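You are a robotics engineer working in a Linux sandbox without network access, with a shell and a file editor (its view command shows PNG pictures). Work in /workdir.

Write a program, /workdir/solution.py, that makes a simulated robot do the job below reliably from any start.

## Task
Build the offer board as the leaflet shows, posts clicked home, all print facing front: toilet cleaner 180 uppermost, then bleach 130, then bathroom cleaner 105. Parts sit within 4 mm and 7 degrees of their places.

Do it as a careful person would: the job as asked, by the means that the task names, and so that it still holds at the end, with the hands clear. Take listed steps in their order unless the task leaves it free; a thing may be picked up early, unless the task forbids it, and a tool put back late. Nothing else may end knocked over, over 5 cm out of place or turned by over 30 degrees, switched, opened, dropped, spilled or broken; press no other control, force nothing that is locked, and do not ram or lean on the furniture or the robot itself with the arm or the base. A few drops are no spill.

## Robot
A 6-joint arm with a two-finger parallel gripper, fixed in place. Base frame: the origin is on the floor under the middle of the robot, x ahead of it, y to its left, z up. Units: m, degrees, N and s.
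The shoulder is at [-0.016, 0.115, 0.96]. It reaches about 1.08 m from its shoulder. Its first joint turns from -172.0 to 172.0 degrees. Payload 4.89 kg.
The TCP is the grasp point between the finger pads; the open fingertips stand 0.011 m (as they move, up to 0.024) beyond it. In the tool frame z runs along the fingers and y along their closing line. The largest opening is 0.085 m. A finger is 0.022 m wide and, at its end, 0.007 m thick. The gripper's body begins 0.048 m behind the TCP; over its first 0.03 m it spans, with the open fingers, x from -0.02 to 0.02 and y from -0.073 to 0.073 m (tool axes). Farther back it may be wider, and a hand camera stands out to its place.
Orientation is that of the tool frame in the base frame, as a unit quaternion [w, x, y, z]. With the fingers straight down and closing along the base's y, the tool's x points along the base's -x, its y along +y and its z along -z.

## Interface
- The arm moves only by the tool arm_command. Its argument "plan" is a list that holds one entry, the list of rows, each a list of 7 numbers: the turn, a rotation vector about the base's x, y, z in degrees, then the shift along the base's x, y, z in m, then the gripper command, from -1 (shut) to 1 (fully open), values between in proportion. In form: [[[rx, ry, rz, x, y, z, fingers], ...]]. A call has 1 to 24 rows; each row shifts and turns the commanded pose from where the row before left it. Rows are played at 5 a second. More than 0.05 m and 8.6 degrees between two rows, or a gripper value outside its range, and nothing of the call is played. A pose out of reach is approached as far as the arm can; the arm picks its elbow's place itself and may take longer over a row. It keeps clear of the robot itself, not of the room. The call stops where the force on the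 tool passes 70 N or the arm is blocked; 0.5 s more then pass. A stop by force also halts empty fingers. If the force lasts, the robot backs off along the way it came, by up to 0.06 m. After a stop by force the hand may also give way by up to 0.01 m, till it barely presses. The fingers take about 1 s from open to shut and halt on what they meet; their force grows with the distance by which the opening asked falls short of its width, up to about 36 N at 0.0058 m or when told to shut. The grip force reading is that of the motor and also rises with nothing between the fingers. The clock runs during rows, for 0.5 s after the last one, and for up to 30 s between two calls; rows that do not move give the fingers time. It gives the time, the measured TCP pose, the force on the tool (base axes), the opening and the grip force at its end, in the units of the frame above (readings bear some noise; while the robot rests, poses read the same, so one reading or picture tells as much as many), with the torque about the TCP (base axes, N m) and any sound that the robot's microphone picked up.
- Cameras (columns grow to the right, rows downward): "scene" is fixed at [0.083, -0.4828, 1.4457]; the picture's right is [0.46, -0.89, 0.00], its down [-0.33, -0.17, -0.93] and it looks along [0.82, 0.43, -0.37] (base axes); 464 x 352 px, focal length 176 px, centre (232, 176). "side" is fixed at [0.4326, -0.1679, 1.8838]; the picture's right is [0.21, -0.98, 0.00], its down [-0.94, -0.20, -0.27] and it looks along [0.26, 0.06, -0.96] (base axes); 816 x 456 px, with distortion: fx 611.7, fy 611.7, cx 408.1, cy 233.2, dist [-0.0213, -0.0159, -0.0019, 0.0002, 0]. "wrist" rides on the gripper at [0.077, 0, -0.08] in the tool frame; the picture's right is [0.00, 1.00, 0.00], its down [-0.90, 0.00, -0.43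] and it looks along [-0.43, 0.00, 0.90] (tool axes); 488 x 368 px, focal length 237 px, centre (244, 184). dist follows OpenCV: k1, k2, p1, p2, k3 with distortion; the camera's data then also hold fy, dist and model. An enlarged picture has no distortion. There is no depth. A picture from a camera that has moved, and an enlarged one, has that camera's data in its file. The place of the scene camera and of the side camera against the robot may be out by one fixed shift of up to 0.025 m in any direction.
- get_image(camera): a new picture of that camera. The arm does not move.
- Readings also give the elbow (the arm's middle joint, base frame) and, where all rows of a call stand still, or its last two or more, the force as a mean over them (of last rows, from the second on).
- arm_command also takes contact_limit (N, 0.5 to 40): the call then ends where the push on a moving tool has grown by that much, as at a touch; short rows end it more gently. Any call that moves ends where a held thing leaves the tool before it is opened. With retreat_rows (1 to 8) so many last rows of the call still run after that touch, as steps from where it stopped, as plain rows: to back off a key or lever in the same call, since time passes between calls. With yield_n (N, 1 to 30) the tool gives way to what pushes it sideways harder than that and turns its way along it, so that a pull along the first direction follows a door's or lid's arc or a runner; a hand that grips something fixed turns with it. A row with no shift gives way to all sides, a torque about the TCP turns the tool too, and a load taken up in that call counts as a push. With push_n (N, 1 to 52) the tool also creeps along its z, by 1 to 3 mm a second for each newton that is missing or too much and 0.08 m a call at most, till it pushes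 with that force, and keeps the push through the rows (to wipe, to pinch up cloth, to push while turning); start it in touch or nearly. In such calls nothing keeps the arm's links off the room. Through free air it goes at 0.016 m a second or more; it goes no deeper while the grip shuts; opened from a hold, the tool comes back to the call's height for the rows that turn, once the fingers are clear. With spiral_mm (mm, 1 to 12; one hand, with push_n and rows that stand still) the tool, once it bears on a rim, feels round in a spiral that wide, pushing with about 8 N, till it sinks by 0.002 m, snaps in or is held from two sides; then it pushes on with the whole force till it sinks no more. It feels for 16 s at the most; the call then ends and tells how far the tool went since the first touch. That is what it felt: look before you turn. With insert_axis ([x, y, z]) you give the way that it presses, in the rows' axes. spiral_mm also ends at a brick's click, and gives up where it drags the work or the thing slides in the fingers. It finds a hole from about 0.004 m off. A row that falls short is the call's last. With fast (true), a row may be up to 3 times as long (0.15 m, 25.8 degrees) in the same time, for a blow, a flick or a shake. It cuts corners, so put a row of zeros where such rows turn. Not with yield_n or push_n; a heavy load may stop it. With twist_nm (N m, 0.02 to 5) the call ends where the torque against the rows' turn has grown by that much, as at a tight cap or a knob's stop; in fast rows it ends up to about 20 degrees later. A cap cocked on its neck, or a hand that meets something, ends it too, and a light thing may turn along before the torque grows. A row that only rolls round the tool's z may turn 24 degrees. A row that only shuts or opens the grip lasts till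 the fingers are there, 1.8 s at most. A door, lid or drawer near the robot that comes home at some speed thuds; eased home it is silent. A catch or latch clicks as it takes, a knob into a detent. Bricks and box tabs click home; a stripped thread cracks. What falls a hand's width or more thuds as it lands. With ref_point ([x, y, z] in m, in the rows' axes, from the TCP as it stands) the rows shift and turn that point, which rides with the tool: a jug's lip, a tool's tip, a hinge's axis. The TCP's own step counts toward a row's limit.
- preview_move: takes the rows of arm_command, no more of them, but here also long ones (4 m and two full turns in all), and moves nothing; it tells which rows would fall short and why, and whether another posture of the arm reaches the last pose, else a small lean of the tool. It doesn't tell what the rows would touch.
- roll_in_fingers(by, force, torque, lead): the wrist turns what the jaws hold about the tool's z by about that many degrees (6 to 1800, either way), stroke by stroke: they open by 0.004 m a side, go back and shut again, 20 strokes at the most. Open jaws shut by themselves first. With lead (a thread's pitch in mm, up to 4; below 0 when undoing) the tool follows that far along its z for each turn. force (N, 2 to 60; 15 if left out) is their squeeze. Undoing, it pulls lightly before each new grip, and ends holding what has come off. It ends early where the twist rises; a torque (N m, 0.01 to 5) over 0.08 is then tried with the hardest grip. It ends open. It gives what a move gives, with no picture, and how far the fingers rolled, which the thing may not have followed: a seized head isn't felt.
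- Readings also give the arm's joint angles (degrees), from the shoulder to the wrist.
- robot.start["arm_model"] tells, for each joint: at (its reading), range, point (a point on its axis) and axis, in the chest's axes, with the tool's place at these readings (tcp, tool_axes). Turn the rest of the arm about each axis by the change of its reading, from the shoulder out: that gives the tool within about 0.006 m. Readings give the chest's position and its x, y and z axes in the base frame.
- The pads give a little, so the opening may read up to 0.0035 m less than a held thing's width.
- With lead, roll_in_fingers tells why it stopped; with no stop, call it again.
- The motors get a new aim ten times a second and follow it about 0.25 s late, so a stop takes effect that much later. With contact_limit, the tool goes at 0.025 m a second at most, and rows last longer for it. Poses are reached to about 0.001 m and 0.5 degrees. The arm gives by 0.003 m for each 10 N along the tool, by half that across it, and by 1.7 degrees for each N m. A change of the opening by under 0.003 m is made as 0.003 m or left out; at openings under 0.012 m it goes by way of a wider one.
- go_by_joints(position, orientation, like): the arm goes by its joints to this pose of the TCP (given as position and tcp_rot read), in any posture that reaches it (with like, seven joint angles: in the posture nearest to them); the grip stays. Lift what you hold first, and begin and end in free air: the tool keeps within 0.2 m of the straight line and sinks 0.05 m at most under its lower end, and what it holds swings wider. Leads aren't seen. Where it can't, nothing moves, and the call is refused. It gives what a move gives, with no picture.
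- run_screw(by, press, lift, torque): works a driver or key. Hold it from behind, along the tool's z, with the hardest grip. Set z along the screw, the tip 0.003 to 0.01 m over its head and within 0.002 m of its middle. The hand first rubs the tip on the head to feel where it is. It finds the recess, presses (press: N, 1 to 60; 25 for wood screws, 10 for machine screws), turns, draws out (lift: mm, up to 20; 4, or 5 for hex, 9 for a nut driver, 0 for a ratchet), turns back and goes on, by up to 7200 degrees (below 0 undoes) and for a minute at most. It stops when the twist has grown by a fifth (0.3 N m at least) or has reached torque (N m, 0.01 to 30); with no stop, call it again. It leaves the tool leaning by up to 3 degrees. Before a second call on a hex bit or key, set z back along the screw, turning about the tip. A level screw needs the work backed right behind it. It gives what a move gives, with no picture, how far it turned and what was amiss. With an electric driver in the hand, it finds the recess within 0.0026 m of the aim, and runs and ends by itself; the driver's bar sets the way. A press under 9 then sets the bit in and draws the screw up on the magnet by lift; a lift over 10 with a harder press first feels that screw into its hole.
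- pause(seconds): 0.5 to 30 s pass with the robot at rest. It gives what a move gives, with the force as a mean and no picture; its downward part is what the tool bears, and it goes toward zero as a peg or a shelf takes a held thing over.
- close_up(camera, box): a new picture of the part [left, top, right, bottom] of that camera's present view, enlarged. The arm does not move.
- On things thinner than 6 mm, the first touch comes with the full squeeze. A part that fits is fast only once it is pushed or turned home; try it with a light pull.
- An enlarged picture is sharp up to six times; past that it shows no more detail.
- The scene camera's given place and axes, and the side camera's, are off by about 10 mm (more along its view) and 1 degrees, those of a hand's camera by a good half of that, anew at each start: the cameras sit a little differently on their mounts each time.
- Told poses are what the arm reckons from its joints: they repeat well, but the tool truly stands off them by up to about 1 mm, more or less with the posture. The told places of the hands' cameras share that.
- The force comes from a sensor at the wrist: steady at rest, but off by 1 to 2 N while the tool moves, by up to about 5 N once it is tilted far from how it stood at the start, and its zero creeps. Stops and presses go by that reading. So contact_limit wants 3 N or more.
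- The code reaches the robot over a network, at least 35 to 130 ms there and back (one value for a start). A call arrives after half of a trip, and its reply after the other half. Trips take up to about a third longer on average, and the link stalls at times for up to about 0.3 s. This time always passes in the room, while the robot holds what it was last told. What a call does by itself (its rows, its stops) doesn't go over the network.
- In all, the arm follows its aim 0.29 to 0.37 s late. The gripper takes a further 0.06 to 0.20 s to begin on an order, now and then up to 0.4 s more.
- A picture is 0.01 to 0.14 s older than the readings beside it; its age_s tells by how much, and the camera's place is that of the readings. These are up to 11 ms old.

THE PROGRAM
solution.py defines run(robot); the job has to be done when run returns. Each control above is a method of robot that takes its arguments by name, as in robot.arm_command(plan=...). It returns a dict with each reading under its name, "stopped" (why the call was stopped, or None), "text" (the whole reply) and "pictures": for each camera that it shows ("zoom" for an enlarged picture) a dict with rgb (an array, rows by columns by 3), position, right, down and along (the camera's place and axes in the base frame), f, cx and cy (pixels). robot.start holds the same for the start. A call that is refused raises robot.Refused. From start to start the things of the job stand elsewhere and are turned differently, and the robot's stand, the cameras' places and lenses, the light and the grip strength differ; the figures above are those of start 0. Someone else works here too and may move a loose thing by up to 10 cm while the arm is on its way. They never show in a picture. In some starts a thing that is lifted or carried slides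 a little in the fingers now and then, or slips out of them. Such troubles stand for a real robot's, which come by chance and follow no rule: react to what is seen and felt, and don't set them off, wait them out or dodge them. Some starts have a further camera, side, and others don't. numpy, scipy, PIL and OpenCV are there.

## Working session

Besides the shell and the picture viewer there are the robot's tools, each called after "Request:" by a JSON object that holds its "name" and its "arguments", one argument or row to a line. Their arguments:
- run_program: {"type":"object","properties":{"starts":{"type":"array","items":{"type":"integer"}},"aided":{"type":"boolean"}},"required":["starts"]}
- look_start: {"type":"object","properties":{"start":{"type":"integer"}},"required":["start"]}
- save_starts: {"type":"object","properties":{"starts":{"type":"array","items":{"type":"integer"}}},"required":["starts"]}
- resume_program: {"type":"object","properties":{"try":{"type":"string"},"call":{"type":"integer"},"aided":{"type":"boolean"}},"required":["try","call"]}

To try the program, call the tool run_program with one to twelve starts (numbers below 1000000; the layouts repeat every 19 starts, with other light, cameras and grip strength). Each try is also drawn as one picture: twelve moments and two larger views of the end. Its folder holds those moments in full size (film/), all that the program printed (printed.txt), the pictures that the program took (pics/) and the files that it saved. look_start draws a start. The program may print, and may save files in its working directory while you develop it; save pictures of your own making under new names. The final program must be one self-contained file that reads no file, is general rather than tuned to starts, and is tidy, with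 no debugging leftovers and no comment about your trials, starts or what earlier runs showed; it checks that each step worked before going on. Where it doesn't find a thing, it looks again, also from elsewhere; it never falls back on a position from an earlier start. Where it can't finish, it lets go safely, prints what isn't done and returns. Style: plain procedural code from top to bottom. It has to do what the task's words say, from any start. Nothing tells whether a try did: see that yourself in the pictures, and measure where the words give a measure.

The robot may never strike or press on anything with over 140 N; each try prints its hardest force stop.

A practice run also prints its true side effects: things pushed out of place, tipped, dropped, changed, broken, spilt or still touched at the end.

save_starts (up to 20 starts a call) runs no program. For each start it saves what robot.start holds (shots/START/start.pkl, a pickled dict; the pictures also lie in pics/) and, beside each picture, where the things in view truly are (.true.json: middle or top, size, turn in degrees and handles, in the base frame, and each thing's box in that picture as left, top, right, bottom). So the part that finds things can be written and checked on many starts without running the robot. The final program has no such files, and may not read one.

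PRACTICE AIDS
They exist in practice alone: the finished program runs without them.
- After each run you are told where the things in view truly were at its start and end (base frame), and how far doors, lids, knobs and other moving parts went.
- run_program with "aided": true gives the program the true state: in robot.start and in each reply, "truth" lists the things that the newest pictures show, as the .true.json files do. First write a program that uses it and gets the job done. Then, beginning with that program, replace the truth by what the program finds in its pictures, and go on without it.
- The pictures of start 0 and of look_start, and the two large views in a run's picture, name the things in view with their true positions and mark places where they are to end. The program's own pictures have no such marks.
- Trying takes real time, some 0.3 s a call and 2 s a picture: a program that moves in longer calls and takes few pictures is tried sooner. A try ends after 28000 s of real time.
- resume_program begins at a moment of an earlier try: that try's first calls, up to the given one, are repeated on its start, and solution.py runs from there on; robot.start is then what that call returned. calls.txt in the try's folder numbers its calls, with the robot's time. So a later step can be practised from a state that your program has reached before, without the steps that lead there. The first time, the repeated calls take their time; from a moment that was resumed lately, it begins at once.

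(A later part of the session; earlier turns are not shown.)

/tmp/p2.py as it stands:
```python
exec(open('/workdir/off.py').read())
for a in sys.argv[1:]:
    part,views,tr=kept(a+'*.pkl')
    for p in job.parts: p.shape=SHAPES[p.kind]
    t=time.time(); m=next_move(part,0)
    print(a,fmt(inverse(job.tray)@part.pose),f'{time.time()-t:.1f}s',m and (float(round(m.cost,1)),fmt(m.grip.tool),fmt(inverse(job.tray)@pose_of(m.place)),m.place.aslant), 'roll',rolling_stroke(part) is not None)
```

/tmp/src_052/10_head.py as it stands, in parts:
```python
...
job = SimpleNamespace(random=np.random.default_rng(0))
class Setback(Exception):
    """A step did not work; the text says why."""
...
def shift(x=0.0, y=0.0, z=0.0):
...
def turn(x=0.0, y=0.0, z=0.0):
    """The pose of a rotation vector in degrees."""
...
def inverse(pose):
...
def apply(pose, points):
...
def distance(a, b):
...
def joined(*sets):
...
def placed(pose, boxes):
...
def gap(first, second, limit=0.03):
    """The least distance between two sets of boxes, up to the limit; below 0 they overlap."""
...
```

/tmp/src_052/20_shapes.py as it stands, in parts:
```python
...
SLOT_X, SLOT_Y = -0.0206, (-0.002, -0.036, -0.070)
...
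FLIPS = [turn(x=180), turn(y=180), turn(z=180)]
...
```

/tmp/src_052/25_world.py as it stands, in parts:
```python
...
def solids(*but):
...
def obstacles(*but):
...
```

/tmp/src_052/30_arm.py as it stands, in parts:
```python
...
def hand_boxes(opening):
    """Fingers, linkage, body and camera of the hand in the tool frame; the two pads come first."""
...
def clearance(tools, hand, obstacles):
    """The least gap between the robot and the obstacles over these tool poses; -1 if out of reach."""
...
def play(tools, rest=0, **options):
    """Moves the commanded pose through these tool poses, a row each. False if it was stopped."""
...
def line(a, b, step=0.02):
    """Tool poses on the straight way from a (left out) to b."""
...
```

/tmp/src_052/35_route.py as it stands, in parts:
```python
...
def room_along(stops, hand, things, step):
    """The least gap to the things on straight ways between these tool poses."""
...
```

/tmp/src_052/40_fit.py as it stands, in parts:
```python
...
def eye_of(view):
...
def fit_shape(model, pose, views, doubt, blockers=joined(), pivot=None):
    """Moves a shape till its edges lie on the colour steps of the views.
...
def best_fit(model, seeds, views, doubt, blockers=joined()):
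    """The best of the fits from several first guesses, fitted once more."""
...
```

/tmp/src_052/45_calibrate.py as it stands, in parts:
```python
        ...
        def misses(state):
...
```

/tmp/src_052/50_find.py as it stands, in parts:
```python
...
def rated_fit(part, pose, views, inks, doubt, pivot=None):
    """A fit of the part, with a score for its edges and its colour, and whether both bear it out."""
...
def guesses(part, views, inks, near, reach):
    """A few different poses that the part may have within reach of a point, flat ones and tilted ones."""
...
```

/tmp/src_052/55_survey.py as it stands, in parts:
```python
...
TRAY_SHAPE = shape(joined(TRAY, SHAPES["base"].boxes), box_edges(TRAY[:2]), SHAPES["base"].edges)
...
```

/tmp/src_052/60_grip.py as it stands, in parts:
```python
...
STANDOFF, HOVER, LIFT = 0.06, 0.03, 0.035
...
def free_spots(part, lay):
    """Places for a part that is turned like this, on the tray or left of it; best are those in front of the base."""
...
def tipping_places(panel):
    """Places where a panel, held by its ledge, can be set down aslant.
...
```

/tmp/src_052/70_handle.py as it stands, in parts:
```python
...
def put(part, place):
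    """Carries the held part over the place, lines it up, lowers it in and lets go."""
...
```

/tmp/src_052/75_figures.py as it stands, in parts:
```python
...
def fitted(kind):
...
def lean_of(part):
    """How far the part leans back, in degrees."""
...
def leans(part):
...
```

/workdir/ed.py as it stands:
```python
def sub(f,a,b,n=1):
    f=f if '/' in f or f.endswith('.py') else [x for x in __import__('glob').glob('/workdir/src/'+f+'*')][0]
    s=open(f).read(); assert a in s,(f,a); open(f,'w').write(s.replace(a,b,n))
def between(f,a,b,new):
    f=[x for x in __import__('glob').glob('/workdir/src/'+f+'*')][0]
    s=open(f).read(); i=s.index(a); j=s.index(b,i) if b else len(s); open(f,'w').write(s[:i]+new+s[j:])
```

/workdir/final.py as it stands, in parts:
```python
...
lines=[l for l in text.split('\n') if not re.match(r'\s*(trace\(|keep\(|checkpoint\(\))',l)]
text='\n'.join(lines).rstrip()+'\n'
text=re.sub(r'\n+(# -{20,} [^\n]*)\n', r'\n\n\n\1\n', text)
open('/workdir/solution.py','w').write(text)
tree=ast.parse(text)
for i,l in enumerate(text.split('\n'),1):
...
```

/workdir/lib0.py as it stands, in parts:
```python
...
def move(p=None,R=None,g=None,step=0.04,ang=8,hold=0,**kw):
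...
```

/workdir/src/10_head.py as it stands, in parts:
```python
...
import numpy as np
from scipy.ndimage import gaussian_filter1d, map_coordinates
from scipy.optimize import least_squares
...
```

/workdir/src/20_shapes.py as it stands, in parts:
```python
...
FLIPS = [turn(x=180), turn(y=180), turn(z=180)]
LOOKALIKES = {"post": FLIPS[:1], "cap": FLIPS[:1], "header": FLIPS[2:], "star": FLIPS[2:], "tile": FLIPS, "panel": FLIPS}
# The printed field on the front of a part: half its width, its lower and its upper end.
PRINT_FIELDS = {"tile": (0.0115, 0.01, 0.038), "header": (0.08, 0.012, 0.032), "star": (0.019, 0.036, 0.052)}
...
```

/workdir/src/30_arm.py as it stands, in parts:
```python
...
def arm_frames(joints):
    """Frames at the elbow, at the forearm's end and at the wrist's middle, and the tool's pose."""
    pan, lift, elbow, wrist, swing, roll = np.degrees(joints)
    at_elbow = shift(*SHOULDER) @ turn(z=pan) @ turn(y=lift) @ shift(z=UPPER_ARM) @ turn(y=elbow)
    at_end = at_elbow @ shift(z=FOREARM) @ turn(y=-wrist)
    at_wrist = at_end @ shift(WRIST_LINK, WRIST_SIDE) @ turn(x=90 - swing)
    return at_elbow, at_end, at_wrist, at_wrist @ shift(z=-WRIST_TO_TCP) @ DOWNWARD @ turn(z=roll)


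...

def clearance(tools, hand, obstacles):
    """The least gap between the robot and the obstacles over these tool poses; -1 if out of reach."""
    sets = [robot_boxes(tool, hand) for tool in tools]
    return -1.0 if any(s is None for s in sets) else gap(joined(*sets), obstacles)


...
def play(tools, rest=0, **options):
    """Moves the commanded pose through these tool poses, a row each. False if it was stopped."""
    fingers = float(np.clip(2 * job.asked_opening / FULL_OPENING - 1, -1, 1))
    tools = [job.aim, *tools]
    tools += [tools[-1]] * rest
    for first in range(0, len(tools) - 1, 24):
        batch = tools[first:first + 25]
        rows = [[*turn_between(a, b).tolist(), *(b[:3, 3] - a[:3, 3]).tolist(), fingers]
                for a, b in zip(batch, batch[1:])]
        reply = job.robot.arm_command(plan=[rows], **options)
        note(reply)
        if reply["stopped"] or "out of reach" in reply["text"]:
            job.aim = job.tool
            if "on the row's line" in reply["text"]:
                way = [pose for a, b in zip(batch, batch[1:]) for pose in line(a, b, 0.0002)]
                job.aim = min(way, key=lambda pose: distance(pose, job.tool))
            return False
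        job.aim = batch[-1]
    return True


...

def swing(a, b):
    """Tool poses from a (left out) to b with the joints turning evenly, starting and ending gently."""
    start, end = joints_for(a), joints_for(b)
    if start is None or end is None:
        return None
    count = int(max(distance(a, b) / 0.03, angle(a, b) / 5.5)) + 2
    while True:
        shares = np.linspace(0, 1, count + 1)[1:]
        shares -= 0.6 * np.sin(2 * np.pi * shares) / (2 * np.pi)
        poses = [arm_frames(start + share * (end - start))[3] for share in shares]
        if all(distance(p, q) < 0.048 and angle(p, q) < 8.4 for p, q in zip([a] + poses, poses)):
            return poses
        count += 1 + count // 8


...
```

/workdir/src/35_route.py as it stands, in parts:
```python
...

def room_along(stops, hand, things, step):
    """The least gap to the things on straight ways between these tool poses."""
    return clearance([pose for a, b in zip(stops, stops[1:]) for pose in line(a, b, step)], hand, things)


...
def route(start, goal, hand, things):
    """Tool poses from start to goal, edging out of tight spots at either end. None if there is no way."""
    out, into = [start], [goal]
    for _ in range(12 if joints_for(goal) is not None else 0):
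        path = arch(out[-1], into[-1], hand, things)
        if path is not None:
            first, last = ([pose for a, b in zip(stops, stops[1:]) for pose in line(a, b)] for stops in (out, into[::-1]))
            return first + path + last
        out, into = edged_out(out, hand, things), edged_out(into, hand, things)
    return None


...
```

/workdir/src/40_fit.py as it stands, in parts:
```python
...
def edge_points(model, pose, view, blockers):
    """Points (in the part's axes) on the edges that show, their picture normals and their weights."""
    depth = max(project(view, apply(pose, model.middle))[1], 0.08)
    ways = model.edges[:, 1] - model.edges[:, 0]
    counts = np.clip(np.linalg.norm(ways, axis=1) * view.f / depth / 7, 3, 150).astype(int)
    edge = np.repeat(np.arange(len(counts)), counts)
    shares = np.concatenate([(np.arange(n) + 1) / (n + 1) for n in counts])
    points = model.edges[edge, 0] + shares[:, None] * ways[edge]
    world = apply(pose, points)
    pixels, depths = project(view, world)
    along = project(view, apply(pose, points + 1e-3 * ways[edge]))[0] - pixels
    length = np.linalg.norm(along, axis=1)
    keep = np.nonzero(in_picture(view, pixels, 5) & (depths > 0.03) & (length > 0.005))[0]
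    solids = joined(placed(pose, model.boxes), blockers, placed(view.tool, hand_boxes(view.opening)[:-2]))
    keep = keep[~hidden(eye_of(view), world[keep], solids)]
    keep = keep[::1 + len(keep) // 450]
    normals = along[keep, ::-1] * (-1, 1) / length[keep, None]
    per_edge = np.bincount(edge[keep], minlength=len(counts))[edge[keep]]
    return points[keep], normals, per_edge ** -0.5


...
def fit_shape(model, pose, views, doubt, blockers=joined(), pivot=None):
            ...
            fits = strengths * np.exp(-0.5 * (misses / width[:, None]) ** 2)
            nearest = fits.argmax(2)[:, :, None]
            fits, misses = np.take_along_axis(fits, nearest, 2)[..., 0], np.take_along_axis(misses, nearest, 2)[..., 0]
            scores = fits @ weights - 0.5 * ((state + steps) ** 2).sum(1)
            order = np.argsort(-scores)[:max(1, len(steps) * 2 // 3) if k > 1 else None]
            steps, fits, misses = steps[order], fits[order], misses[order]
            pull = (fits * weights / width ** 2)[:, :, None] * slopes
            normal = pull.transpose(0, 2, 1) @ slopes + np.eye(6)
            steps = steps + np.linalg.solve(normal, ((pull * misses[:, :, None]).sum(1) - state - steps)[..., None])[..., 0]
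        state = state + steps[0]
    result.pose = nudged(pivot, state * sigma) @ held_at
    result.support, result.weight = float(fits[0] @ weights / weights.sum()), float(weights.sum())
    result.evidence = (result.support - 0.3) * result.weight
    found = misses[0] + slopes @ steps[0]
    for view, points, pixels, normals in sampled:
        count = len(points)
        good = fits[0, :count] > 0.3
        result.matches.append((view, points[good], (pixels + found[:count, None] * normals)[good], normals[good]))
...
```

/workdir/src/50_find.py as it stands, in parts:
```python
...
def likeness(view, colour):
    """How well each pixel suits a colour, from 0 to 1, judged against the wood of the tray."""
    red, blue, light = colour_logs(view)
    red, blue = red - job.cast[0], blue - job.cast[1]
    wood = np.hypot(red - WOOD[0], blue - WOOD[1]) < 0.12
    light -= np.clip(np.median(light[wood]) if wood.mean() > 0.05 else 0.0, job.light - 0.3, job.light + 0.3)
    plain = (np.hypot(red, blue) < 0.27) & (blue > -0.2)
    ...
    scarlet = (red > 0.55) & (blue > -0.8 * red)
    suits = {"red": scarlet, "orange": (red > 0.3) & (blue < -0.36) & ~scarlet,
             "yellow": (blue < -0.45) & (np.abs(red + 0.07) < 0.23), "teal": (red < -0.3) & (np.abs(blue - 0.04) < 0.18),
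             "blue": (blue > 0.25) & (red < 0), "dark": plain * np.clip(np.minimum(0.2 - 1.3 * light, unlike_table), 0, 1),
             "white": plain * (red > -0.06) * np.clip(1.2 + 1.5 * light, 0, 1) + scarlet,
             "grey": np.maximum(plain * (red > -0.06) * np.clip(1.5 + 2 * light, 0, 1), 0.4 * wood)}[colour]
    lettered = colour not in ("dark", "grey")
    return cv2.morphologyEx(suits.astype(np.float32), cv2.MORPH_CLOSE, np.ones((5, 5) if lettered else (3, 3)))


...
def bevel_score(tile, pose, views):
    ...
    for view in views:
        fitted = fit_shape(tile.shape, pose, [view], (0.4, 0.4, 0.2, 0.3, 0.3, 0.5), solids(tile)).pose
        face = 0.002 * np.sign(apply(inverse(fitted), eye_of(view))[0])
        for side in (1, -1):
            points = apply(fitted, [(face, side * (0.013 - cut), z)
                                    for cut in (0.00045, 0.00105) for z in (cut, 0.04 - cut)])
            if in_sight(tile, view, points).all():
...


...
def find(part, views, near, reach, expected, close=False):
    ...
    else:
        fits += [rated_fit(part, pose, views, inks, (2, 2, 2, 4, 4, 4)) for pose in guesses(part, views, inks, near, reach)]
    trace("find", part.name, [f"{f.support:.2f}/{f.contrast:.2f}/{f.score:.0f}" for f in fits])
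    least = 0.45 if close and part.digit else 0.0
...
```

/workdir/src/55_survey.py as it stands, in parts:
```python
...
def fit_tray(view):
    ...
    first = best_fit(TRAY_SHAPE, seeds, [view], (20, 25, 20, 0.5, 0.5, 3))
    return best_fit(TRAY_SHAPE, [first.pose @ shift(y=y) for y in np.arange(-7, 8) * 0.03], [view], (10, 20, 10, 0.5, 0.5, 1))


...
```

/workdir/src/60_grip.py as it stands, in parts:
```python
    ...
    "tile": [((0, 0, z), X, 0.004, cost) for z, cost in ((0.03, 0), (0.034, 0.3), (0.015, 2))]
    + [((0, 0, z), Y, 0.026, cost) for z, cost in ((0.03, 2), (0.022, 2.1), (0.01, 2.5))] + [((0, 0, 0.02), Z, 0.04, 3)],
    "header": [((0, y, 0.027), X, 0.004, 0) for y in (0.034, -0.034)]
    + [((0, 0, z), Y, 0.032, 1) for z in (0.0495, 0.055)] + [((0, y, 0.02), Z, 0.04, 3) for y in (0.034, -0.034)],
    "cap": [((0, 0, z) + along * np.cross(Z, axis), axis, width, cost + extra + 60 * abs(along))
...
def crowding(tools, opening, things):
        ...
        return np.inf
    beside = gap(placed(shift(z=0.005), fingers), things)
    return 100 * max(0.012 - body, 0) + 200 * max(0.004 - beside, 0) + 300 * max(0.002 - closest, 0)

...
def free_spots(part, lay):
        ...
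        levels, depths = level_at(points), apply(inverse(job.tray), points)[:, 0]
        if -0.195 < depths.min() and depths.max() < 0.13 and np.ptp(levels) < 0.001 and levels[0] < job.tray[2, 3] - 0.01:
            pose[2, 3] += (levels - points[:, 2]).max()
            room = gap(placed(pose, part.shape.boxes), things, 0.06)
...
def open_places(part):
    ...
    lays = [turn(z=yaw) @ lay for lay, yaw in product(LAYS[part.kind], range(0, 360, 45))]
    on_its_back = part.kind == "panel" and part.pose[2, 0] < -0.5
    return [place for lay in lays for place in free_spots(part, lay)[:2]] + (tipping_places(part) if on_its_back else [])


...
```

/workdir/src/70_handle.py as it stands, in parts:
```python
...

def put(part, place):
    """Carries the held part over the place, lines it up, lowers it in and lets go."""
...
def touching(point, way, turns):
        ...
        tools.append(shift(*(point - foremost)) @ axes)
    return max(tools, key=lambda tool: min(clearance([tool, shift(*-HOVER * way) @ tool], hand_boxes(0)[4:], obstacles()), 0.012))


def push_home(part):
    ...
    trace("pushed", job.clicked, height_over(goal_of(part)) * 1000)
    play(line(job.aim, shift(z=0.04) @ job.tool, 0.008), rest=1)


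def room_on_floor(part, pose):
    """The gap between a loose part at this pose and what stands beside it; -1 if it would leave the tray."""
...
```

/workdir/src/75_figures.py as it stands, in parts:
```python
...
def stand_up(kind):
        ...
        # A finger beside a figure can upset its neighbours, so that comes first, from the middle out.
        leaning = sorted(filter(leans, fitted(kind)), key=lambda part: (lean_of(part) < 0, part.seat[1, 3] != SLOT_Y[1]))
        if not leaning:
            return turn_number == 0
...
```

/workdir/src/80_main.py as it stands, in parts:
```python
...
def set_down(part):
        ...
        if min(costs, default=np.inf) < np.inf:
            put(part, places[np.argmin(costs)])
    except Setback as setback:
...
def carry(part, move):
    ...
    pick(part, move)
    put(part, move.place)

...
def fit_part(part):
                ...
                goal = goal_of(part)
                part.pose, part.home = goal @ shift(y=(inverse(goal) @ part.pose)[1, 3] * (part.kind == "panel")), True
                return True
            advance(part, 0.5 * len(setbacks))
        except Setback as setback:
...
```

```bash
cd /workdir && cat > /tmp/t1.py <<'EOF'
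exec(open('ed.py').read())
sub('10',"from scipy.ndimage import gaussian_filter1d, map_coordinates","from scipy.ndimage import gaussian_filter1d")
sub('20','''LOOKALIKES = {"post": FLIPS[:1], "cap": FLIPS[:1], "header": FLIPS[2:], "star": FLIPS[2:], "tile": FLIPS, "panel": FLIPS}''',
'''LOOKALIKES = {"post": FLIPS[:1], "cap": FLIPS[:1], "header": FLIPS[2:], "star": FLIPS[2:],
              "tile": FLIPS, "panel": FLIPS}''')
sub('35','''def room_along(stops, hand, things, step):
    """The least gap to the things on straight ways between these tool poses."""
    return clearance([pose for a, b in zip(stops, stops[1:]) for pose in line(a, b, step)], hand, things)
''','''def room_along(stops, hand, things, step):
    """The least gap to the things on straight ways between these tool poses."""
    return clearance(lines(stops, step), hand, things)
''')
sub('35','''            first, last = ([pose for a, b in zip(stops, stops[1:]) for pose in line(a, b)] for stops in (out, into[::-1]))
            return first + path + last
''','''            return lines(out) + path + lines(into[::-1])
''')
sub('30','''def swing(a, b):''','''def lines(stops, step=0.02):
    """Tool poses on straight ways from each of the stops to the next."""
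    return [pose for a, b in zip(stops, stops[1:]) for pose in line(a, b, step)]


def swing(a, b):''')
sub('30','''                way = [pose for a, b in zip(batch, batch[1:]) for pose in line(a, b, 0.0002)]
                job.aim = min(way, key=lambda pose: distance(pose, job.tool))
''','''                job.aim = min(lines(batch, 0.0002), key=lambda pose: distance(pose, job.tool))
''')
sub('30',"pan, lift, elbow, wrist, swing, roll = np.degrees(joints)","pan, lift, elbow, wrist, tilt, roll = np.degrees(joints)")
sub('30',"turn(x=90 - swing)","turn(x=90 - tilt)")
sub('30','''def clearance(tools, hand, obstacles):
    """The least gap between the robot and the obstacles over''','''def clearance(tools, hand, things):
    """The least gap between the robot and the things over''')
sub('30',"gap(joined(*sets), obstacles)","gap(joined(*sets), things)")
sub('40','''            steps = steps + np.linalg.solve(normal, ((pull * misses[:, :, None]).sum(1) - state - steps)[..., None])[..., 0]
''','''            downhill = (pull * misses[:, :, None]).sum(1) - state - steps
            steps = steps + np.linalg.solve(normal, downhill[..., None])[..., 0]
''')
sub('40',"    solids = joined(placed(pose, model.boxes), blockers","    screens = joined(placed(pose, model.boxes), blockers")
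sub('40',"world[keep], solids)]","world[keep], screens)]")
sub('50','''    suits = {"red": scarlet, "orange": (red > 0.3) & (blue < -0.36) & ~scarlet,
             "yellow": (blue < -0.45) & (np.abs(red + 0.07) < 0.23), "teal": (red < -0.3) & (np.abs(blue - 0.04) < 0.18),
             "blue": (blue > 0.25) & (red < 0), "dark": plain * np.clip(np.minimum(0.2 - 1.3 * light, unlike_table), 0, 1),
''','''    suits = {"red": scarlet,
             "orange": (red > 0.3) & (blue < -0.36) & ~scarlet,
             "yellow": (blue < -0.45) & (np.abs(red + 0.07) < 0.23),
             "teal": (red < -0.3) & (np.abs(blue - 0.04) < 0.18),
             "blue": (blue > 0.25) & (red < 0),
             "dark": plain * np.clip(np.minimum(0.2 - 1.3 * light, unlike_table), 0, 1),
''')
sub('50','''        fits += [rated_fit(part, pose, views, inks, (2, 2, 2, 4, 4, 4)) for pose in guesses(part, views, inks, near, reach)]
''','''        for pose in guesses(part, views, inks, near, reach):
            fits.append(rated_fit(part, pose, views, inks, (2, 2, 2, 4, 4, 4)))
''')
sub('50','''        fitted = fit_shape(tile.shape, pose, [view], (0.4, 0.4, 0.2, 0.3, 0.3, 0.5), solids(tile)).pose
        face = 0.002 * np.sign(apply(inverse(fitted), eye_of(view))[0])
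        for side in (1, -1):
            points = apply(fitted, [(face, side * (0.013 - cut), z)
                                    for cut''','''        exact = fit_shape(tile.shape, pose, [view], (0.4, 0.4, 0.2, 0.3, 0.3, 0.5), solids(tile)).pose
        face = 0.002 * np.sign(apply(inverse(exact), eye_of(view))[0])
        for side in (1, -1):
            points = apply(exact, [(face, side * (0.013 - cut), z)
                                   for cut''')
sub('55','''    return best_fit(TRAY_SHAPE, [first.pose @ shift(y=y) for y in np.arange(-7, 8) * 0.03], [view], (10, 20, 10, 0.5, 0.5, 1))
''','''    seeds = [first.pose @ shift(y=y) for y in np.arange(-7, 8) * 0.03]
    return best_fit(TRAY_SHAPE, seeds, [view], (10, 20, 10, 0.5, 0.5, 1))
''')
sub('60','''    + [((0, 0, z), Y, 0.026, cost) for z, cost in ((0.03, 2), (0.022, 2.1), (0.01, 2.5))] + [((0, 0, 0.02), Z, 0.04, 3)],
''','''    + [((0, 0, z), Y, 0.026, cost) for z, cost in ((0.03, 2), (0.022, 2.1), (0.01, 2.5))]
    + [((0, 0, 0.02), Z, 0.04, 3)],
''')
sub('60','''        if -0.195 < depths.min() and depths.max() < 0.13 and np.ptp(levels) < 0.001 and levels[0] < job.tray[2, 3] - 0.01:
''','''        on_flat_floor = np.ptp(levels) < 0.001 and levels[0] < job.tray[2, 3] - 0.01
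        if on_flat_floor and -0.195 < depths.min() and depths.max() < 0.13:
''')
sub('60','''    on_its_back = part.kind == "panel" and part.pose[2, 0] < -0.5
    return [place for lay in lays for place in free_spots(part, lay)[:2]] + (tipping_places(part) if on_its_back else [])
''','''    places = [place for lay in lays for place in free_spots(part, lay)[:2]]
    on_its_back = part.kind == "panel" and part.pose[2, 0] < -0.5
    return places + tipping_places(part) if on_its_back else places
''')
sub('60','''    beside = gap(placed(shift(z=0.005), fingers), things)
    return 100 * max(0.012 - body, 0) + 200 * max(0.004 - beside, 0)''','''    aside = gap(placed(shift(z=0.005), fingers), things)
    return 100 * max(0.012 - body, 0) + 200 * max(0.004 - aside, 0)''')
sub('70','''    return max(tools, key=lambda tool: min(clearance([tool, shift(*-HOVER * way) @ tool], hand_boxes(0)[4:], obstacles()), 0.012))
''','''    rooms = [clearance([tool, shift(*-HOVER * way) @ tool], hand_boxes(0)[4:], obstacles()) for tool in tools]
    return tools[np.minimum(rooms, 0.012).argmax()]
''')
sub('70',"def put(part, place):","def put(place):")
sub('80',"put(part, places[np.argmin(costs)])","put(places[np.argmin(costs)])")
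sub('80',"    put(part, move.place)","    put(move.place)")
sub('75','''        leaning = sorted(filter(leans, fitted(kind)), key=lambda part: (lean_of(part) < 0, part.seat[1, 3] != SLOT_Y[1]))
''','''        leaning = [part for part in fitted(kind) if leans(part)]
        leaning.sort(key=lambda part: (lean_of(part) < 0, part.seat[1, 3] != SLOT_Y[1]))
''')
sub('70','''    play(line(job.aim, shift(z=0.04) @ job.tool, 0.008), rest=1)
''','''    play(line(job.aim, shift(z=0.04) @ job.tool, 0.008), rest=1)
    if part.kind == "post" and not part.clicked:
        raise Setback("it did not click home")
''')
sub('80','''                part.pose, part.home = goal @ shift(y=(inverse(goal) @ part.pose)[1, 3] * (part.kind == "panel")), True
                return True
''','''                play_in_guides = (inverse(goal) @ part.pose)[1, 3] if part.kind == "panel" else 0.0
                part.pose, part.home = goal @ shift(y=play_in_guides), True
                return True
''')
EOF
python /tmp/t1.py && python final.py && grep -n "trace\|keep(" src/*.py | grep -v "^\S*\s*trace(" | head; grep -n "put(" dev.py off.py /tmp/p2.py
```

```text
2163 lines
src/55_survey.py:158:        keep("inspect", part, views)
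src/55_survey.py:172:    keep("search", part, views)
src/70_handle.py:16:    keep("before", part, [view])
src/70_handle.py:35:    keep("hand", part, [view])
src/70_handle.py:303:    keep("left", part, [view])
src/70_handle.py:331:        keep("print", part, views)
src/75_figures.py:31:        keep("figure", part, pictures) if part is parts[-1] else None
```

```bash
cd /workdir && cp solution.py /tmp/final_A.py && cp -r src /tmp/src_A && md5sum solution.py
```

```text
611295629b31c6719788ea9b9c9f7a9c  solution.py
```

Request:
{"name": "run_program", "arguments": {
  "starts": [120,121,122,123,124,125,126,127,128,129]
}}

```text
start 120: the program ran to its end; ended at 1488 s after 645 calls; force stops 0; side effects: none; picture: runs/053_start120/film.png
truly, at the start (base frame, m): orange offer panel middle [0.622, 0.283, 0.774], turned -90.0 degrees; figure one tile middle [0.595, -0.245, 0.771], turned -90.0 degrees; figure zero tile middle [0.643, -0.303, 0.771], turned -90.0 degrees; figure five tile middle [0.547, -0.361, 0.771], turned -90.0 degrees; blue offer panel middle [0.7, 0.283, 0.774], turned -90.0 degrees; figure one tile middle [0.547, -0.187, 0.771], turned -90.0 degrees; figure three tile middle [0.595, -0.361, 0.771], turned -90.0 degrees; figure zero tile middle [0.643, -0.245, 0.771], turned -90.0 degrees; teal offer panel middle [0.525, 0.331, 0.774], turned 85.0 degrees; figure one tile middle [0.643, -0.361, 0.771], turned -90.0 degrees; figure eight tile middle [0.547, -0.303, 0.771], turned -90.0 degrees; figure zero tile middle [0.595, -0.187, 0.771], turned -90.0 degrees; yellow header panel middle [0.792, 0.283, 0.777], turned -90.0 degrees; post cap middle [0.792, 0.09, 0.757], turned 159.0 degrees; post cap middle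 [0.601, -0.128, 0.757], turned 148.0 degrees; red star middle [0.562, -0.002, 0.788], turned -90.0 degrees
truly, at the end (base frame, m): orange offer panel middle [0.7, -0.002, 0.796], turned -90.0 degrees; figure one tile middle [0.69, -0.004, 0.844], turned -90.0 degrees; figure zero tile middle [0.691, -0.073, 0.894], turned -90.0 degrees; figure five tile middle [0.692, -0.072, 0.794], turned -90.0 degrees; blue offer panel middle [0.699, -0.002, 0.846], turned -90.0 degrees; figure one tile middle [0.692, -0.004, 0.794], turned -90.0 degrees; figure three tile middle [0.691, -0.039, 0.844], turned -90.0 degrees; figure zero tile middle [0.691, -0.072, 0.844], turned -90.0 degrees; teal offer panel middle [0.699, -0.003, 0.896], turned -90.0 degrees; figure one tile middle [0.691, -0.005, 0.894], turned -90.0 degrees; figure eight tile middle [0.691, -0.039, 0.894], turned -90.0 degrees; figure zero tile middle [0.692, -0.038, 0.794], turned -90.0 degrees; yellow header panel middle [0.712, -0.003, 0.948], turned -90.0 degrees; post cap middle [0.712, -0.113, 0.97], turned -89.0 degrees; post cap middle [0.712, 0.109, 0.97], turned 90.0 degrees; red star middle [0.713, -0.003, 1.0], turned -90.0 degrees
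The offer board is built.

start 121: the program ran to its end; ended at 1805 s after 688 calls; force stops 0; side effects: offers cap1 on the floor; picture: runs/053_start121/film.png
truly, at the start (base frame, m): orange offer panel middle [0.522, 0.333, 0.774], turned -90.0 degrees; figure one tile middle [0.495, -0.195, 0.771], turned -90.0 degrees; figure zero tile middle [0.543, -0.253, 0.771], turned -90.0 degrees; figure five tile middle [0.447, -0.311, 0.771], turned -90.0 degrees; blue offer panel middle [0.625, 0.35, 0.774], turned -108.0 degrees; figure one tile middle [0.447, -0.137, 0.771], turned -90.0 degrees; figure three tile middle [0.495, -0.311, 0.771], turned -90.0 degrees; figure zero tile middle [0.543, -0.195, 0.771], turned -90.0 degrees; teal offer panel middle [0.434, 0.368, 0.774], turned 81.0 degrees; figure one tile middle [0.543, -0.311, 0.771], turned -90.0 degrees; figure eight tile middle [0.447, -0.253, 0.771], turned -90.0 degrees; figure zero tile middle [0.495, -0.137, 0.771], turned -90.0 degrees; yellow header panel middle [0.692, 0.333, 0.777], turned -90.0 degrees; post cap middle [0.423, 0.208, 0.757], turned 117.0 degrees; post cap middle [0.392, -0.075, 0.752], turned -87.0 degrees; red star middle [0.462, 0.048, 0.788], turned -90.0 degrees
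truly, at the end (base frame, m): orange offer panel middle [0.6, 0.047, 0.796], turned -90.0 degrees; figure one tile middle [0.59, 0.045, 0.843], turned -90.0 degrees; figure zero tile middle [0.59, -0.023, 0.893], turned -90.0 degrees; figure five tile middle [0.592, -0.023, 0.794], turned -89.0 degrees; blue offer panel middle [0.599, 0.048, 0.846], turned -90.0 degrees; figure one tile middle [0.592, 0.045, 0.794], turned -90.0 degrees; figure three tile middle [0.59, 0.012, 0.843], turned -90.0 degrees; figure zero tile middle [0.59, -0.022, 0.843], turned -90.0 degrees; teal offer panel middle [0.599, 0.047, 0.896], turned -90.0 degrees; figure one tile middle [0.59, 0.045, 0.893], turned -90.0 degrees; figure eight tile middle [0.59, 0.011, 0.893], turned -90.0 degrees; figure zero tile middle [0.59, 0.011, 0.794], turned -90.0 degrees; yellow header panel middle [0.612, 0.048, 0.948], turned -90.0 degrees; post cap middle [0.612, 0.159, 0.97], turned 90.0 degrees; post cap middle [0.548, -0.129, 0.012], turned -9.0 degrees; red star middle [0.462, 0.048, 0.788], turned -90.0 degrees
figure 1 for the bleach: it slipped out of the fingers
cap of the right post: it slipped out of the fingers
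cap of the right post: it is nowhere to be seen
cap of the right post: it is nowhere to be seen
Not done: cap of the right post is not in place, star is not in place

start 122: the program ran to its end; ended at 1460 s after 675 calls; force stops 0; side effects: none; picture: runs/053_start122/film.png
truly, at the start (base frame, m): orange offer panel middle [0.501, 0.149, 0.774], turned 95.0 degrees; figure one tile middle [0.495, -0.345, 0.771], turned -90.0 degrees; figure zero tile middle [0.543, -0.403, 0.771], turned -90.0 degrees; figure five tile middle [0.447, -0.461, 0.771], turned -90.0 degrees; blue offer panel middle [0.607, 0.156, 0.774], turned 114.0 degrees; figure one tile middle [0.447, -0.287, 0.771], turned -90.0 degrees; figure three tile middle [0.495, -0.461, 0.771], turned -90.0 degrees; figure zero tile middle [0.543, -0.345, 0.771], turned -90.0 degrees; teal offer panel middle [0.431, 0.14, 0.774], turned -89.0 degrees; figure one tile middle [0.543, -0.461, 0.771], turned -90.0 degrees; figure eight tile middle [0.447, -0.403, 0.771], turned -90.0 degrees; figure zero tile middle [0.495, -0.287, 0.771], turned -90.0 degrees; yellow header panel middle [0.692, 0.183, 0.777], turned -90.0 degrees; post cap middle [0.423, -0.03, 0.757], turned 75.0 degrees; post cap middle [0.505, -0.231, 0.757], turned -41.0 degrees; red star middle [0.462, -0.102, 0.788], turned -90.0 degrees
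truly, at the end (base frame, m): orange offer panel middle [0.6, -0.101, 0.796], turned -90.0 degrees; figure one tile middle [0.593, -0.104, 0.844], turned -90.0 degrees; figure zero tile middle [0.593, -0.172, 0.894], turned -90.0 degrees; figure five tile middle [0.592, -0.171, 0.794], turned -90.0 degrees; blue offer panel middle [0.599, -0.102, 0.846], turned -90.0 degrees; figure one tile middle [0.592, -0.103, 0.794], turned -90.0 degrees; figure three tile middle [0.593, -0.138, 0.844], turned -90.0 degrees; figure zero tile middle [0.591, -0.172, 0.844], turned -90.0 degrees; teal offer panel middle [0.599, -0.103, 0.896], turned -90.0 degrees; figure one tile middle [0.59, -0.105, 0.894], turned -90.0 degrees; figure eight tile middle [0.593, -0.139, 0.894], turned -90.0 degrees; figure zero tile middle [0.591, -0.137, 0.794], turned -90.0 degrees; yellow header panel middle [0.612, -0.101, 0.948], turned -90.0 degrees; post cap middle [0.612, -0.213, 0.97], turned -90.0 degrees; post cap middle [0.612, 0.009, 0.97], turned -90.0 degrees; red star middle [0.611, -0.101, 1.0], turned -90.0 degrees
The offer board is built.

start 123: the program ran to its end; ended at 1572 s after 705 calls; force stops 0; side effects: none; picture: runs/053_start123/film.png
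truly, at the start (base frame, m): orange offer panel middle [0.667, 0.155, 0.774], turned 95.0 degrees; figure one tile middle [0.645, -0.395, 0.771], turned -90.0 degrees; figure zero tile middle [0.693, -0.453, 0.771], turned -90.0 degrees; figure five tile middle [0.597, -0.511, 0.771], turned -90.0 degrees; blue offer panel middle [0.761, 0.191, 0.774], turned 97.0 degrees; figure one tile middle [0.597, -0.337, 0.771], turned -90.0 degrees; figure three tile middle [0.645, -0.511, 0.771], turned -90.0 degrees; figure zero tile middle [0.693, -0.395, 0.771], turned -90.0 degrees; teal offer panel middle [0.551, 0.095, 0.772], turned -78.0 degrees; figure one tile middle [0.693, -0.511, 0.771], turned -90.0 degrees; figure eight tile middle [0.597, -0.453, 0.771], turned -90.0 degrees; figure zero tile middle [0.645, -0.337, 0.771], turned -90.0 degrees; yellow header panel middle [0.842, 0.133, 0.777], turned -90.0 degrees; post cap middle [0.867, -0.119, 0.757], turned -119.0 degrees; post cap middle [0.657, -0.251, 0.757], turned 178.0 degrees; red star middle [0.612, -0.152, 0.788], turned -90.0 degrees
truly, at the end (base frame, m): orange offer panel middle [0.75, -0.152, 0.796], turned -90.0 degrees; figure one tile middle [0.741, -0.153, 0.844], turned -90.0 degrees; figure zero tile middle [0.741, -0.222, 0.894], turned -90.0 degrees; figure five tile middle [0.742, -0.221, 0.794], turned -90.0 degrees; blue offer panel middle [0.749, -0.151, 0.846], turned -90.0 degrees; figure one tile middle [0.742, -0.153, 0.794], turned -90.0 degrees; figure three tile middle [0.741, -0.187, 0.844], turned -90.0 degrees; figure zero tile middle [0.741, -0.221, 0.844], turned -90.0 degrees; teal offer panel middle [0.749, -0.152, 0.896], turned -90.0 degrees; figure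 one tile middle [0.741, -0.154, 0.894], turned -90.0 degrees; figure eight tile middle [0.743, -0.188, 0.894], turned -90.0 degrees; figure zero tile middle [0.742, -0.188, 0.794], turned -90.0 degrees; yellow header panel middle [0.762, -0.152, 0.948], turned -90.0 degrees; post cap middle [0.762, -0.263, 0.97], turned 90.0 degrees; post cap middle [0.762, -0.041, 0.97], turned 90.0 degrees; red star middle [0.761, -0.152, 1.0], turned -90.0 degrees
bathroom cleaner panel: it is no longer where it was
The offer board is built.

start 124: the program ran to its end; ended at 1444 s after 688 calls; force stops 0; side effects: none; picture: runs/053_start124/film.png
truly, at the start (base frame, m): orange offer panel middle [0.583, 0.35, 0.774], turned -73.0 degrees; figure one tile middle [0.545, -0.195, 0.771], turned -90.0 degrees; figure zero tile middle [0.593, -0.253, 0.771], turned -90.0 degrees; figure five tile middle [0.497, -0.311, 0.771], turned -90.0 degrees; blue offer panel middle [0.657, 0.36, 0.774], turned 91.0 degrees; figure one tile middle [0.497, -0.137, 0.771], turned -90.0 degrees; figure three tile middle [0.545, -0.311, 0.771], turned -90.0 degrees; figure zero tile middle [0.593, -0.195, 0.771], turned -90.0 degrees; teal offer panel middle [0.494, 0.333, 0.774], turned -90.0 degrees; figure one tile middle [0.593, -0.311, 0.771], turned -90.0 degrees; figure eight tile middle [0.497, -0.253, 0.771], turned -90.0 degrees; figure zero tile middle [0.545, -0.137, 0.771], turned -90.0 degrees; yellow header panel middle [0.742, 0.333, 0.777], turned -90.0 degrees; post cap middle [0.496, 0.179, 0.757], turned -77.0 degrees; post cap middle [0.496, -0.08, 0.757], turned 88.0 degrees; red star middle [0.512, 0.048, 0.788], turned -90.0 degrees
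truly, at the end (base frame, m): orange offer panel middle [0.65, 0.047, 0.796], turned -90.0 degrees; figure one tile middle [0.643, 0.046, 0.844], turned -90.0 degrees; figure zero tile middle [0.641, -0.021, 0.894], turned -90.0 degrees; figure five tile middle [0.642, -0.023, 0.794], turned -90.0 degrees; blue offer panel middle [0.649, 0.048, 0.846], turned -90.0 degrees; figure one tile middle [0.642, 0.046, 0.794], turned -90.0 degrees; figure three tile middle [0.643, 0.012, 0.844], turned -90.0 degrees; figure zero tile middle [0.641, -0.022, 0.844], turned -90.0 degrees; teal offer panel middle [0.649, 0.049, 0.896], turned -90.0 degrees; figure one tile middle [0.64, 0.047, 0.894], turned -90.0 degrees; figure eight tile middle [0.641, 0.013, 0.894], turned -90.0 degrees; figure zero tile middle [0.642, 0.011, 0.794], turned -90.0 degrees; yellow header panel middle [0.662, 0.049, 0.948], turned -90.0 degrees; post cap middle [0.662, -0.063, 0.97], turned -90.0 degrees; post cap middle [0.662, 0.159, 0.97], turned -90.0 degrees; red star middle [0.663, 0.049, 1.0], turned -90.0 degrees
The offer board is built.

start 125: the program ran to its end; ended at 1359 s after 646 calls; force stops 0; side effects: none; picture: runs/053_start125/film.png
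truly, at the start (base frame, m): orange offer panel middle [0.556, 0.362, 0.774], turned -83.0 degrees; figure one tile middle [0.545, -0.245, 0.771], turned -90.0 degrees; figure zero tile middle [0.593, -0.303, 0.771], turned -90.0 degrees; figure five tile middle [0.497, -0.361, 0.771], turned -90.0 degrees; blue offer panel middle [0.65, 0.283, 0.774], turned -90.0 degrees; figure one tile middle [0.497, -0.187, 0.771], turned -90.0 degrees; figure three tile middle [0.545, -0.361, 0.771], turned -90.0 degrees; figure zero tile middle [0.593, -0.245, 0.771], turned -90.0 degrees; teal offer panel middle [0.426, 0.23, 0.755], turned 90.0 degrees; figure one tile middle [0.593, -0.361, 0.771], turned -90.0 degrees; figure eight tile middle [0.497, -0.303, 0.771], turned -90.0 degrees; figure zero tile middle [0.545, -0.187, 0.771], turned -90.0 degrees; yellow header panel middle [0.742, 0.283, 0.777], turned -90.0 degrees; post cap middle [0.557, 0.052, 0.757], turned -114.0 degrees; post cap middle [0.762, -0.098, 0.757], turned -159.0 degrees; red star middle [0.512, -0.002, 0.788], turned -90.0 degrees
truly, at the end (base frame, m): orange offer panel middle [0.65, -0.001, 0.796], turned -90.0 degrees; figure one tile middle [0.643, -0.004, 0.844], turned -90.0 degrees; figure zero tile middle [0.643, -0.073, 0.894], turned -90.0 degrees; figure five tile middle [0.642, -0.071, 0.794], turned -90.0 degrees; blue offer panel middle [0.649, -0.002, 0.846], turned -90.0 degrees; figure one tile middle [0.642, -0.002, 0.794], turned -90.0 degrees; figure three tile middle [0.643, -0.038, 0.844], turned -90.0 degrees; figure zero tile middle [0.643, -0.072, 0.844], turned -90.0 degrees; teal offer panel middle [0.649, -0.003, 0.896], turned -90.0 degrees; figure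 one tile middle [0.641, -0.004, 0.894], turned -90.0 degrees; figure eight tile middle [0.641, -0.039, 0.894], turned -90.0 degrees; figure zero tile middle [0.642, -0.036, 0.794], turned -90.0 degrees; yellow header panel middle [0.662, -0.002, 0.948], turned -90.0 degrees; post cap middle [0.662, 0.109, 0.97], turned -90.0 degrees; post cap middle [0.663, -0.112, 0.97], turned 90.0 degrees; red star middle [0.66, -0.002, 1.0], turned -90.0 degrees
The offer board is built.

start 126: the program ran to its end; ended at 1380 s after 616 calls; force stops 0; side effects: none; picture: runs/053_start126/film.png
truly, at the start (base frame, m): orange offer panel middle [0.672, 0.233, 0.774], turned -90.0 degrees; figure one tile middle [0.645, -0.295, 0.771], turned -90.0 degrees; figure zero tile middle [0.693, -0.353, 0.771], turned -90.0 degrees; figure five tile middle [0.597, -0.411, 0.771], turned -90.0 degrees; blue offer panel middle [0.753, 0.31, 0.774], turned -96.0 degrees; figure one tile middle [0.597, -0.237, 0.771], turned -90.0 degrees; figure three tile middle [0.645, -0.411, 0.771], turned -90.0 degrees; figure zero tile middle [0.693, -0.295, 0.771], turned -90.0 degrees; teal offer panel middle [0.595, 0.283, 0.774], turned 79.0 degrees; figure one tile middle [0.693, -0.411, 0.771], turned -90.0 degrees; figure eight tile middle [0.597, -0.353, 0.771], turned -90.0 degrees; figure zero tile middle [0.645, -0.237, 0.771], turned -90.0 degrees; yellow header panel middle [0.842, 0.233, 0.777], turned -90.0 degrees; post cap middle [0.865, -0.01, 0.757], turned -26.0 degrees; post cap middle [0.888, -0.11, 0.755], turned -180.0 degrees; red star middle [0.612, -0.052, 0.788], turned -90.0 degrees
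truly, at the end (base frame, m): orange offer panel middle [0.75, -0.051, 0.796], turned -90.0 degrees; figure one tile middle [0.74, -0.052, 0.844], turned -90.0 degrees; figure zero tile middle [0.741, -0.123, 0.894], turned -90.0 degrees; figure five tile middle [0.742, -0.121, 0.794], turned -89.0 degrees; blue offer panel middle [0.749, -0.051, 0.846], turned -90.0 degrees; figure one tile middle [0.742, -0.054, 0.794], turned -89.0 degrees; figure three tile middle [0.74, -0.086, 0.844], turned -90.0 degrees; figure zero tile middle [0.741, -0.12, 0.844], turned -90.0 degrees; teal offer panel middle [0.749, -0.053, 0.896], turned -90.0 degrees; figure one tile middle [0.741, -0.055, 0.894], turned -90.0 degrees; figure eight tile middle [0.74, -0.089, 0.894], turned -90.0 degrees; figure zero tile middle [0.742, -0.087, 0.794], turned -90.0 degrees; yellow header panel middle [0.762, -0.051, 0.948], turned -90.0 degrees; post cap middle [0.762, -0.162, 0.97], turned -90.0 degrees; post cap middle [0.762, 0.06, 0.97], turned 90.0 degrees; red star middle [0.76, -0.051, 1.0], turned -90.0 degrees
The offer board is built.

start 127: the program ran to its end; ended at 1677 s after 695 calls; force stops 0; side effects: none; picture: runs/053_start127/film.png
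truly, at the start (base frame, m): orange offer panel middle [0.584, 0.282, 0.774], turned 98.0 degrees; figure one tile middle [0.545, -0.295, 0.771], turned -90.0 degrees; figure zero tile middle [0.593, -0.353, 0.771], turned -90.0 degrees; figure five tile middle [0.497, -0.411, 0.771], turned -90.0 degrees; blue offer panel middle [0.65, 0.233, 0.774], turned -90.0 degrees; figure one tile middle [0.497, -0.237, 0.771], turned -90.0 degrees; figure three tile middle [0.545, -0.411, 0.771], turned -90.0 degrees; figure zero tile middle [0.593, -0.295, 0.771], turned -90.0 degrees; teal offer panel middle [0.444, 0.231, 0.765], turned -90.0 degrees; figure one tile middle [0.593, -0.411, 0.771], turned -90.0 degrees; figure eight tile middle [0.497, -0.353, 0.771], turned -90.0 degrees; figure zero tile middle [0.545, -0.237, 0.771], turned -90.0 degrees; yellow header panel middle [0.742, 0.233, 0.777], turned -90.0 degrees; post cap middle [0.472, 0.07, 0.757], turned 54.0 degrees; post cap middle [0.45, -0.158, 0.753], turned 98.0 degrees; red star middle [0.512, -0.052, 0.788], turned -90.0 degrees
truly, at the end (base frame, m): orange offer panel middle [0.65, -0.052, 0.796], turned -90.0 degrees; figure one tile middle [0.641, -0.053, 0.844], turned -90.0 degrees; figure zero tile middle [0.641, -0.122, 0.894], turned -90.0 degrees; figure five tile middle [0.642, -0.123, 0.794], turned -90.0 degrees; blue offer panel middle [0.649, -0.051, 0.846], turned -90.0 degrees; figure one tile middle [0.642, -0.055, 0.794], turned -90.0 degrees; figure three tile middle [0.643, -0.087, 0.844], turned -90.0 degrees; figure zero tile middle [0.643, -0.121, 0.844], turned -90.0 degrees; teal offer panel middle [0.649, -0.051, 0.896], turned -90.0 degrees; figure one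 tile middle [0.643, -0.053, 0.894], turned -90.0 degrees; figure eight tile middle [0.641, -0.088, 0.894], turned -90.0 degrees; figure zero tile middle [0.642, -0.088, 0.794], turned -90.0 degrees; yellow header panel middle [0.662, -0.052, 0.948], turned -90.0 degrees; post cap middle [0.662, 0.059, 0.97], turned -90.0 degrees; post cap middle [0.662, -0.162, 0.97], turned -90.0 degrees; red star middle [0.66, -0.051, 1.0], turned -90.0 degrees
bathroom cleaner panel: it slipped out of the fingers
bathroom cleaner panel: it slipped out of the fingers
header: it slipped out of the fingers
header: it slipped out of the fingers
The offer board is built.

start 128: the program ran to its end; ended at 1296 s after 573 calls; force stops 0; side effects: none; picture: runs/053_start128/film.png
truly, at the start (base frame, m): orange offer panel middle [0.672, 0.233, 0.774], turned -90.0 degrees; figure one tile middle [0.645, -0.295, 0.771], turned -90.0 degrees; figure zero tile middle [0.693, -0.353, 0.771], turned -90.0 degrees; figure five tile middle [0.597, -0.411, 0.771], turned -90.0 degrees; blue offer panel middle [0.773, 0.315, 0.774], turned -84.0 degrees; figure one tile middle [0.597, -0.237, 0.771], turned -90.0 degrees; figure three tile middle [0.645, -0.411, 0.771], turned -90.0 degrees; figure zero tile middle [0.693, -0.295, 0.771], turned -90.0 degrees; teal offer panel middle [0.594, 0.233, 0.774], turned -90.0 degrees; figure one tile middle [0.693, -0.411, 0.771], turned -90.0 degrees; figure eight tile middle [0.597, -0.353, 0.771], turned -90.0 degrees; figure zero tile middle [0.645, -0.237, 0.771], turned -90.0 degrees; yellow header panel middle [0.842, 0.233, 0.777], turned -90.0 degrees; post cap middle [0.627, 0.089, 0.757], turned -112.0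 degrees; post cap middle [0.862, -0.122, 0.757], turned -28.0 degrees; red star middle [0.612, -0.052, 0.788], turned -90.0 degrees
truly, at the end (base frame, m): orange offer panel middle [0.75, -0.053, 0.796], turned -90.0 degrees; figure one tile middle [0.741, -0.053, 0.844], turned -90.0 degrees; figure zero tile middle [0.741, -0.122, 0.894], turned -90.0 degrees; figure five tile middle [0.742, -0.123, 0.794], turned -90.0 degrees; blue offer panel middle [0.749, -0.051, 0.846], turned -90.0 degrees; figure one tile middle [0.743, -0.055, 0.794], turned -90.0 degrees; figure three tile middle [0.741, -0.087, 0.844], turned -90.0 degrees; figure zero tile middle [0.74, -0.121, 0.844], turned -90.0 degrees; teal offer panel middle [0.749, -0.052, 0.896], turned -90.0 degrees; figure one tile middle [0.741, -0.054, 0.894], turned -90.0 degrees; figure eight tile middle [0.741, -0.088, 0.894], turned -90.0 degrees; figure zero tile middle [0.742, -0.088, 0.794], turned -90.0 degrees; yellow header panel middle [0.762, -0.052, 0.948], turned -90.0 degrees; post cap middle [0.762, -0.162, 0.97], turned -90.0 degrees; post cap middle [0.762, 0.059, 0.97], turned -90.0 degrees; red star middle [0.761, -0.052, 1.0], turned -90.0 degrees
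The offer board is built.

start 129: the program ran to its end; ended at 1404 s after 615 calls; force stops 0; side effects: none; picture: runs/053_start129/film.png
truly, at the start (base frame, m): orange offer panel middle [0.584, 0.214, 0.774], turned -85.0 degrees; figure one tile middle [0.545, -0.345, 0.771], turned -90.0 degrees; figure zero tile middle [0.593, -0.403, 0.771], turned -90.0 degrees; figure five tile middle [0.497, -0.461, 0.771], turned -90.0 degrees; blue offer panel middle [0.65, 0.183, 0.774], turned -90.0 degrees; figure one tile middle [0.497, -0.287, 0.771], turned -90.0 degrees; figure three tile middle [0.545, -0.461, 0.771], turned -90.0 degrees; figure zero tile middle [0.593, -0.345, 0.771], turned -90.0 degrees; teal offer panel middle [0.437, 0.237, 0.765], turned -91.0 degrees; figure one tile middle [0.593, -0.461, 0.771], turned -90.0 degrees; figure eight tile middle [0.497, -0.403, 0.771], turned -90.0 degrees; figure zero tile middle [0.545, -0.287, 0.771], turned -90.0 degrees; yellow header panel middle [0.71, 0.184, 0.759], turned 89.0 degrees; post cap middle [0.537, 0.004, 0.757], turned -14.0 degrees; post cap middle [0.471, -0.165, 0.757], turned -59.0 degrees; red star middle [0.512, -0.102, 0.788], turned -90.0 degrees
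truly, at the end (base frame, m): orange offer panel middle [0.65, -0.101, 0.796], turned -90.0 degrees; figure one tile middle [0.64, -0.105, 0.844], turned -90.0 degrees; figure zero tile middle [0.641, -0.172, 0.894], turned -90.0 degrees; figure five tile middle [0.642, -0.171, 0.794], turned -90.0 degrees; blue offer panel middle [0.649, -0.103, 0.846], turned -90.0 degrees; figure one tile middle [0.641, -0.103, 0.794], turned -90.0 degrees; figure three tile middle [0.641, -0.139, 0.844], turned -90.0 degrees; figure zero tile middle [0.641, -0.173, 0.844], turned -90.0 degrees; teal offer panel middle [0.649, -0.102, 0.896], turned -90.0 degrees; figure one tile middle [0.641, -0.104, 0.894], turned -90.0 degrees; figure eight tile middle [0.641, -0.138, 0.894], turned -90.0 degrees; figure zero tile middle [0.641, -0.137, 0.794], turned -90.0 degrees; yellow header panel middle [0.662, -0.102, 0.948], turned -90.0 degrees; post cap middle [0.662, -0.213, 0.97], turned 90.0 degrees; post cap middle [0.662, 0.009, 0.97], turned 90.0 degrees; red star middle [0.659, -0.102, 1.0], turned -90.0 degrees
The offer board is built.
```

```bash
cd /workdir && ls runs/053_start121 runs/053_start121/film && cat runs/053_start121/printed.txt && sed -n '560,600p' runs/053_start121/calls.txt | cut -c1-220
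```

```text
runs/053_start121:
calls.txt
film
film.png
pics
printed.txt
solution.py

runs/053_start121/film:
00_0s.png
01_52s.png
02_135s.png
03_227s.png
04_315s.png
05_435s.png
06_616s.png
07_852s.png
08_1115s.png
09_1378s.png
10_1620s.png
11_1805s.png
figure 1 for the bleach: it slipped out of the fingers
cap of the right post: it slipped out of the fingers
cap of the right post: it is nowhere to be seen
cap of the right post: it is nowhere to be seen
Not done: cap of the right post is not in place, star is not in place
560 1465.1 s arm_command
561 1467.4 s arm_command
562 1473.1 s arm_command
563 1477.8 s arm_command
564 1477.8 s close_up
565 1482.9 s arm_command
566 1484.3 s arm_command
567 1485.6 s arm_command
568 1486.9 s arm_command
569 1488.5 s arm_command
570 1491.8 s arm_command
571 1497.7 s arm_command
572 1497.8 s close_up
573 1502.4 s arm_command
574 1502.4 s close_up
575 1508.0 s arm_command
576 1510.3 s arm_command
577 1510.3 s close_up
578 1519.3 s arm_command
579 1523.2 s arm_command
580 1523.3 s close_up
581 1526.9 s arm_command
582 1528.8 s arm_command
583 1531.2 s arm_command
584 1537.1 s arm_command
585 1538.2 s arm_command
586 1542.0 s arm_command
587 1542.0 s close_up
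588 1546.6 s arm_command
589 1546.6 s close_up
590 1552.2 s arm_command
591 1554.5 s arm_command
592 1554.6 s close_up
593 1563.4 s arm_command
594 1563.4 s close_up
595 1566.8 s arm_command
596 1566.8 s close_up
597 1570.8 s arm_command
598 1570.8 s close_up
599 1574.2 s arm_command
600 1574.2 s close_up
```

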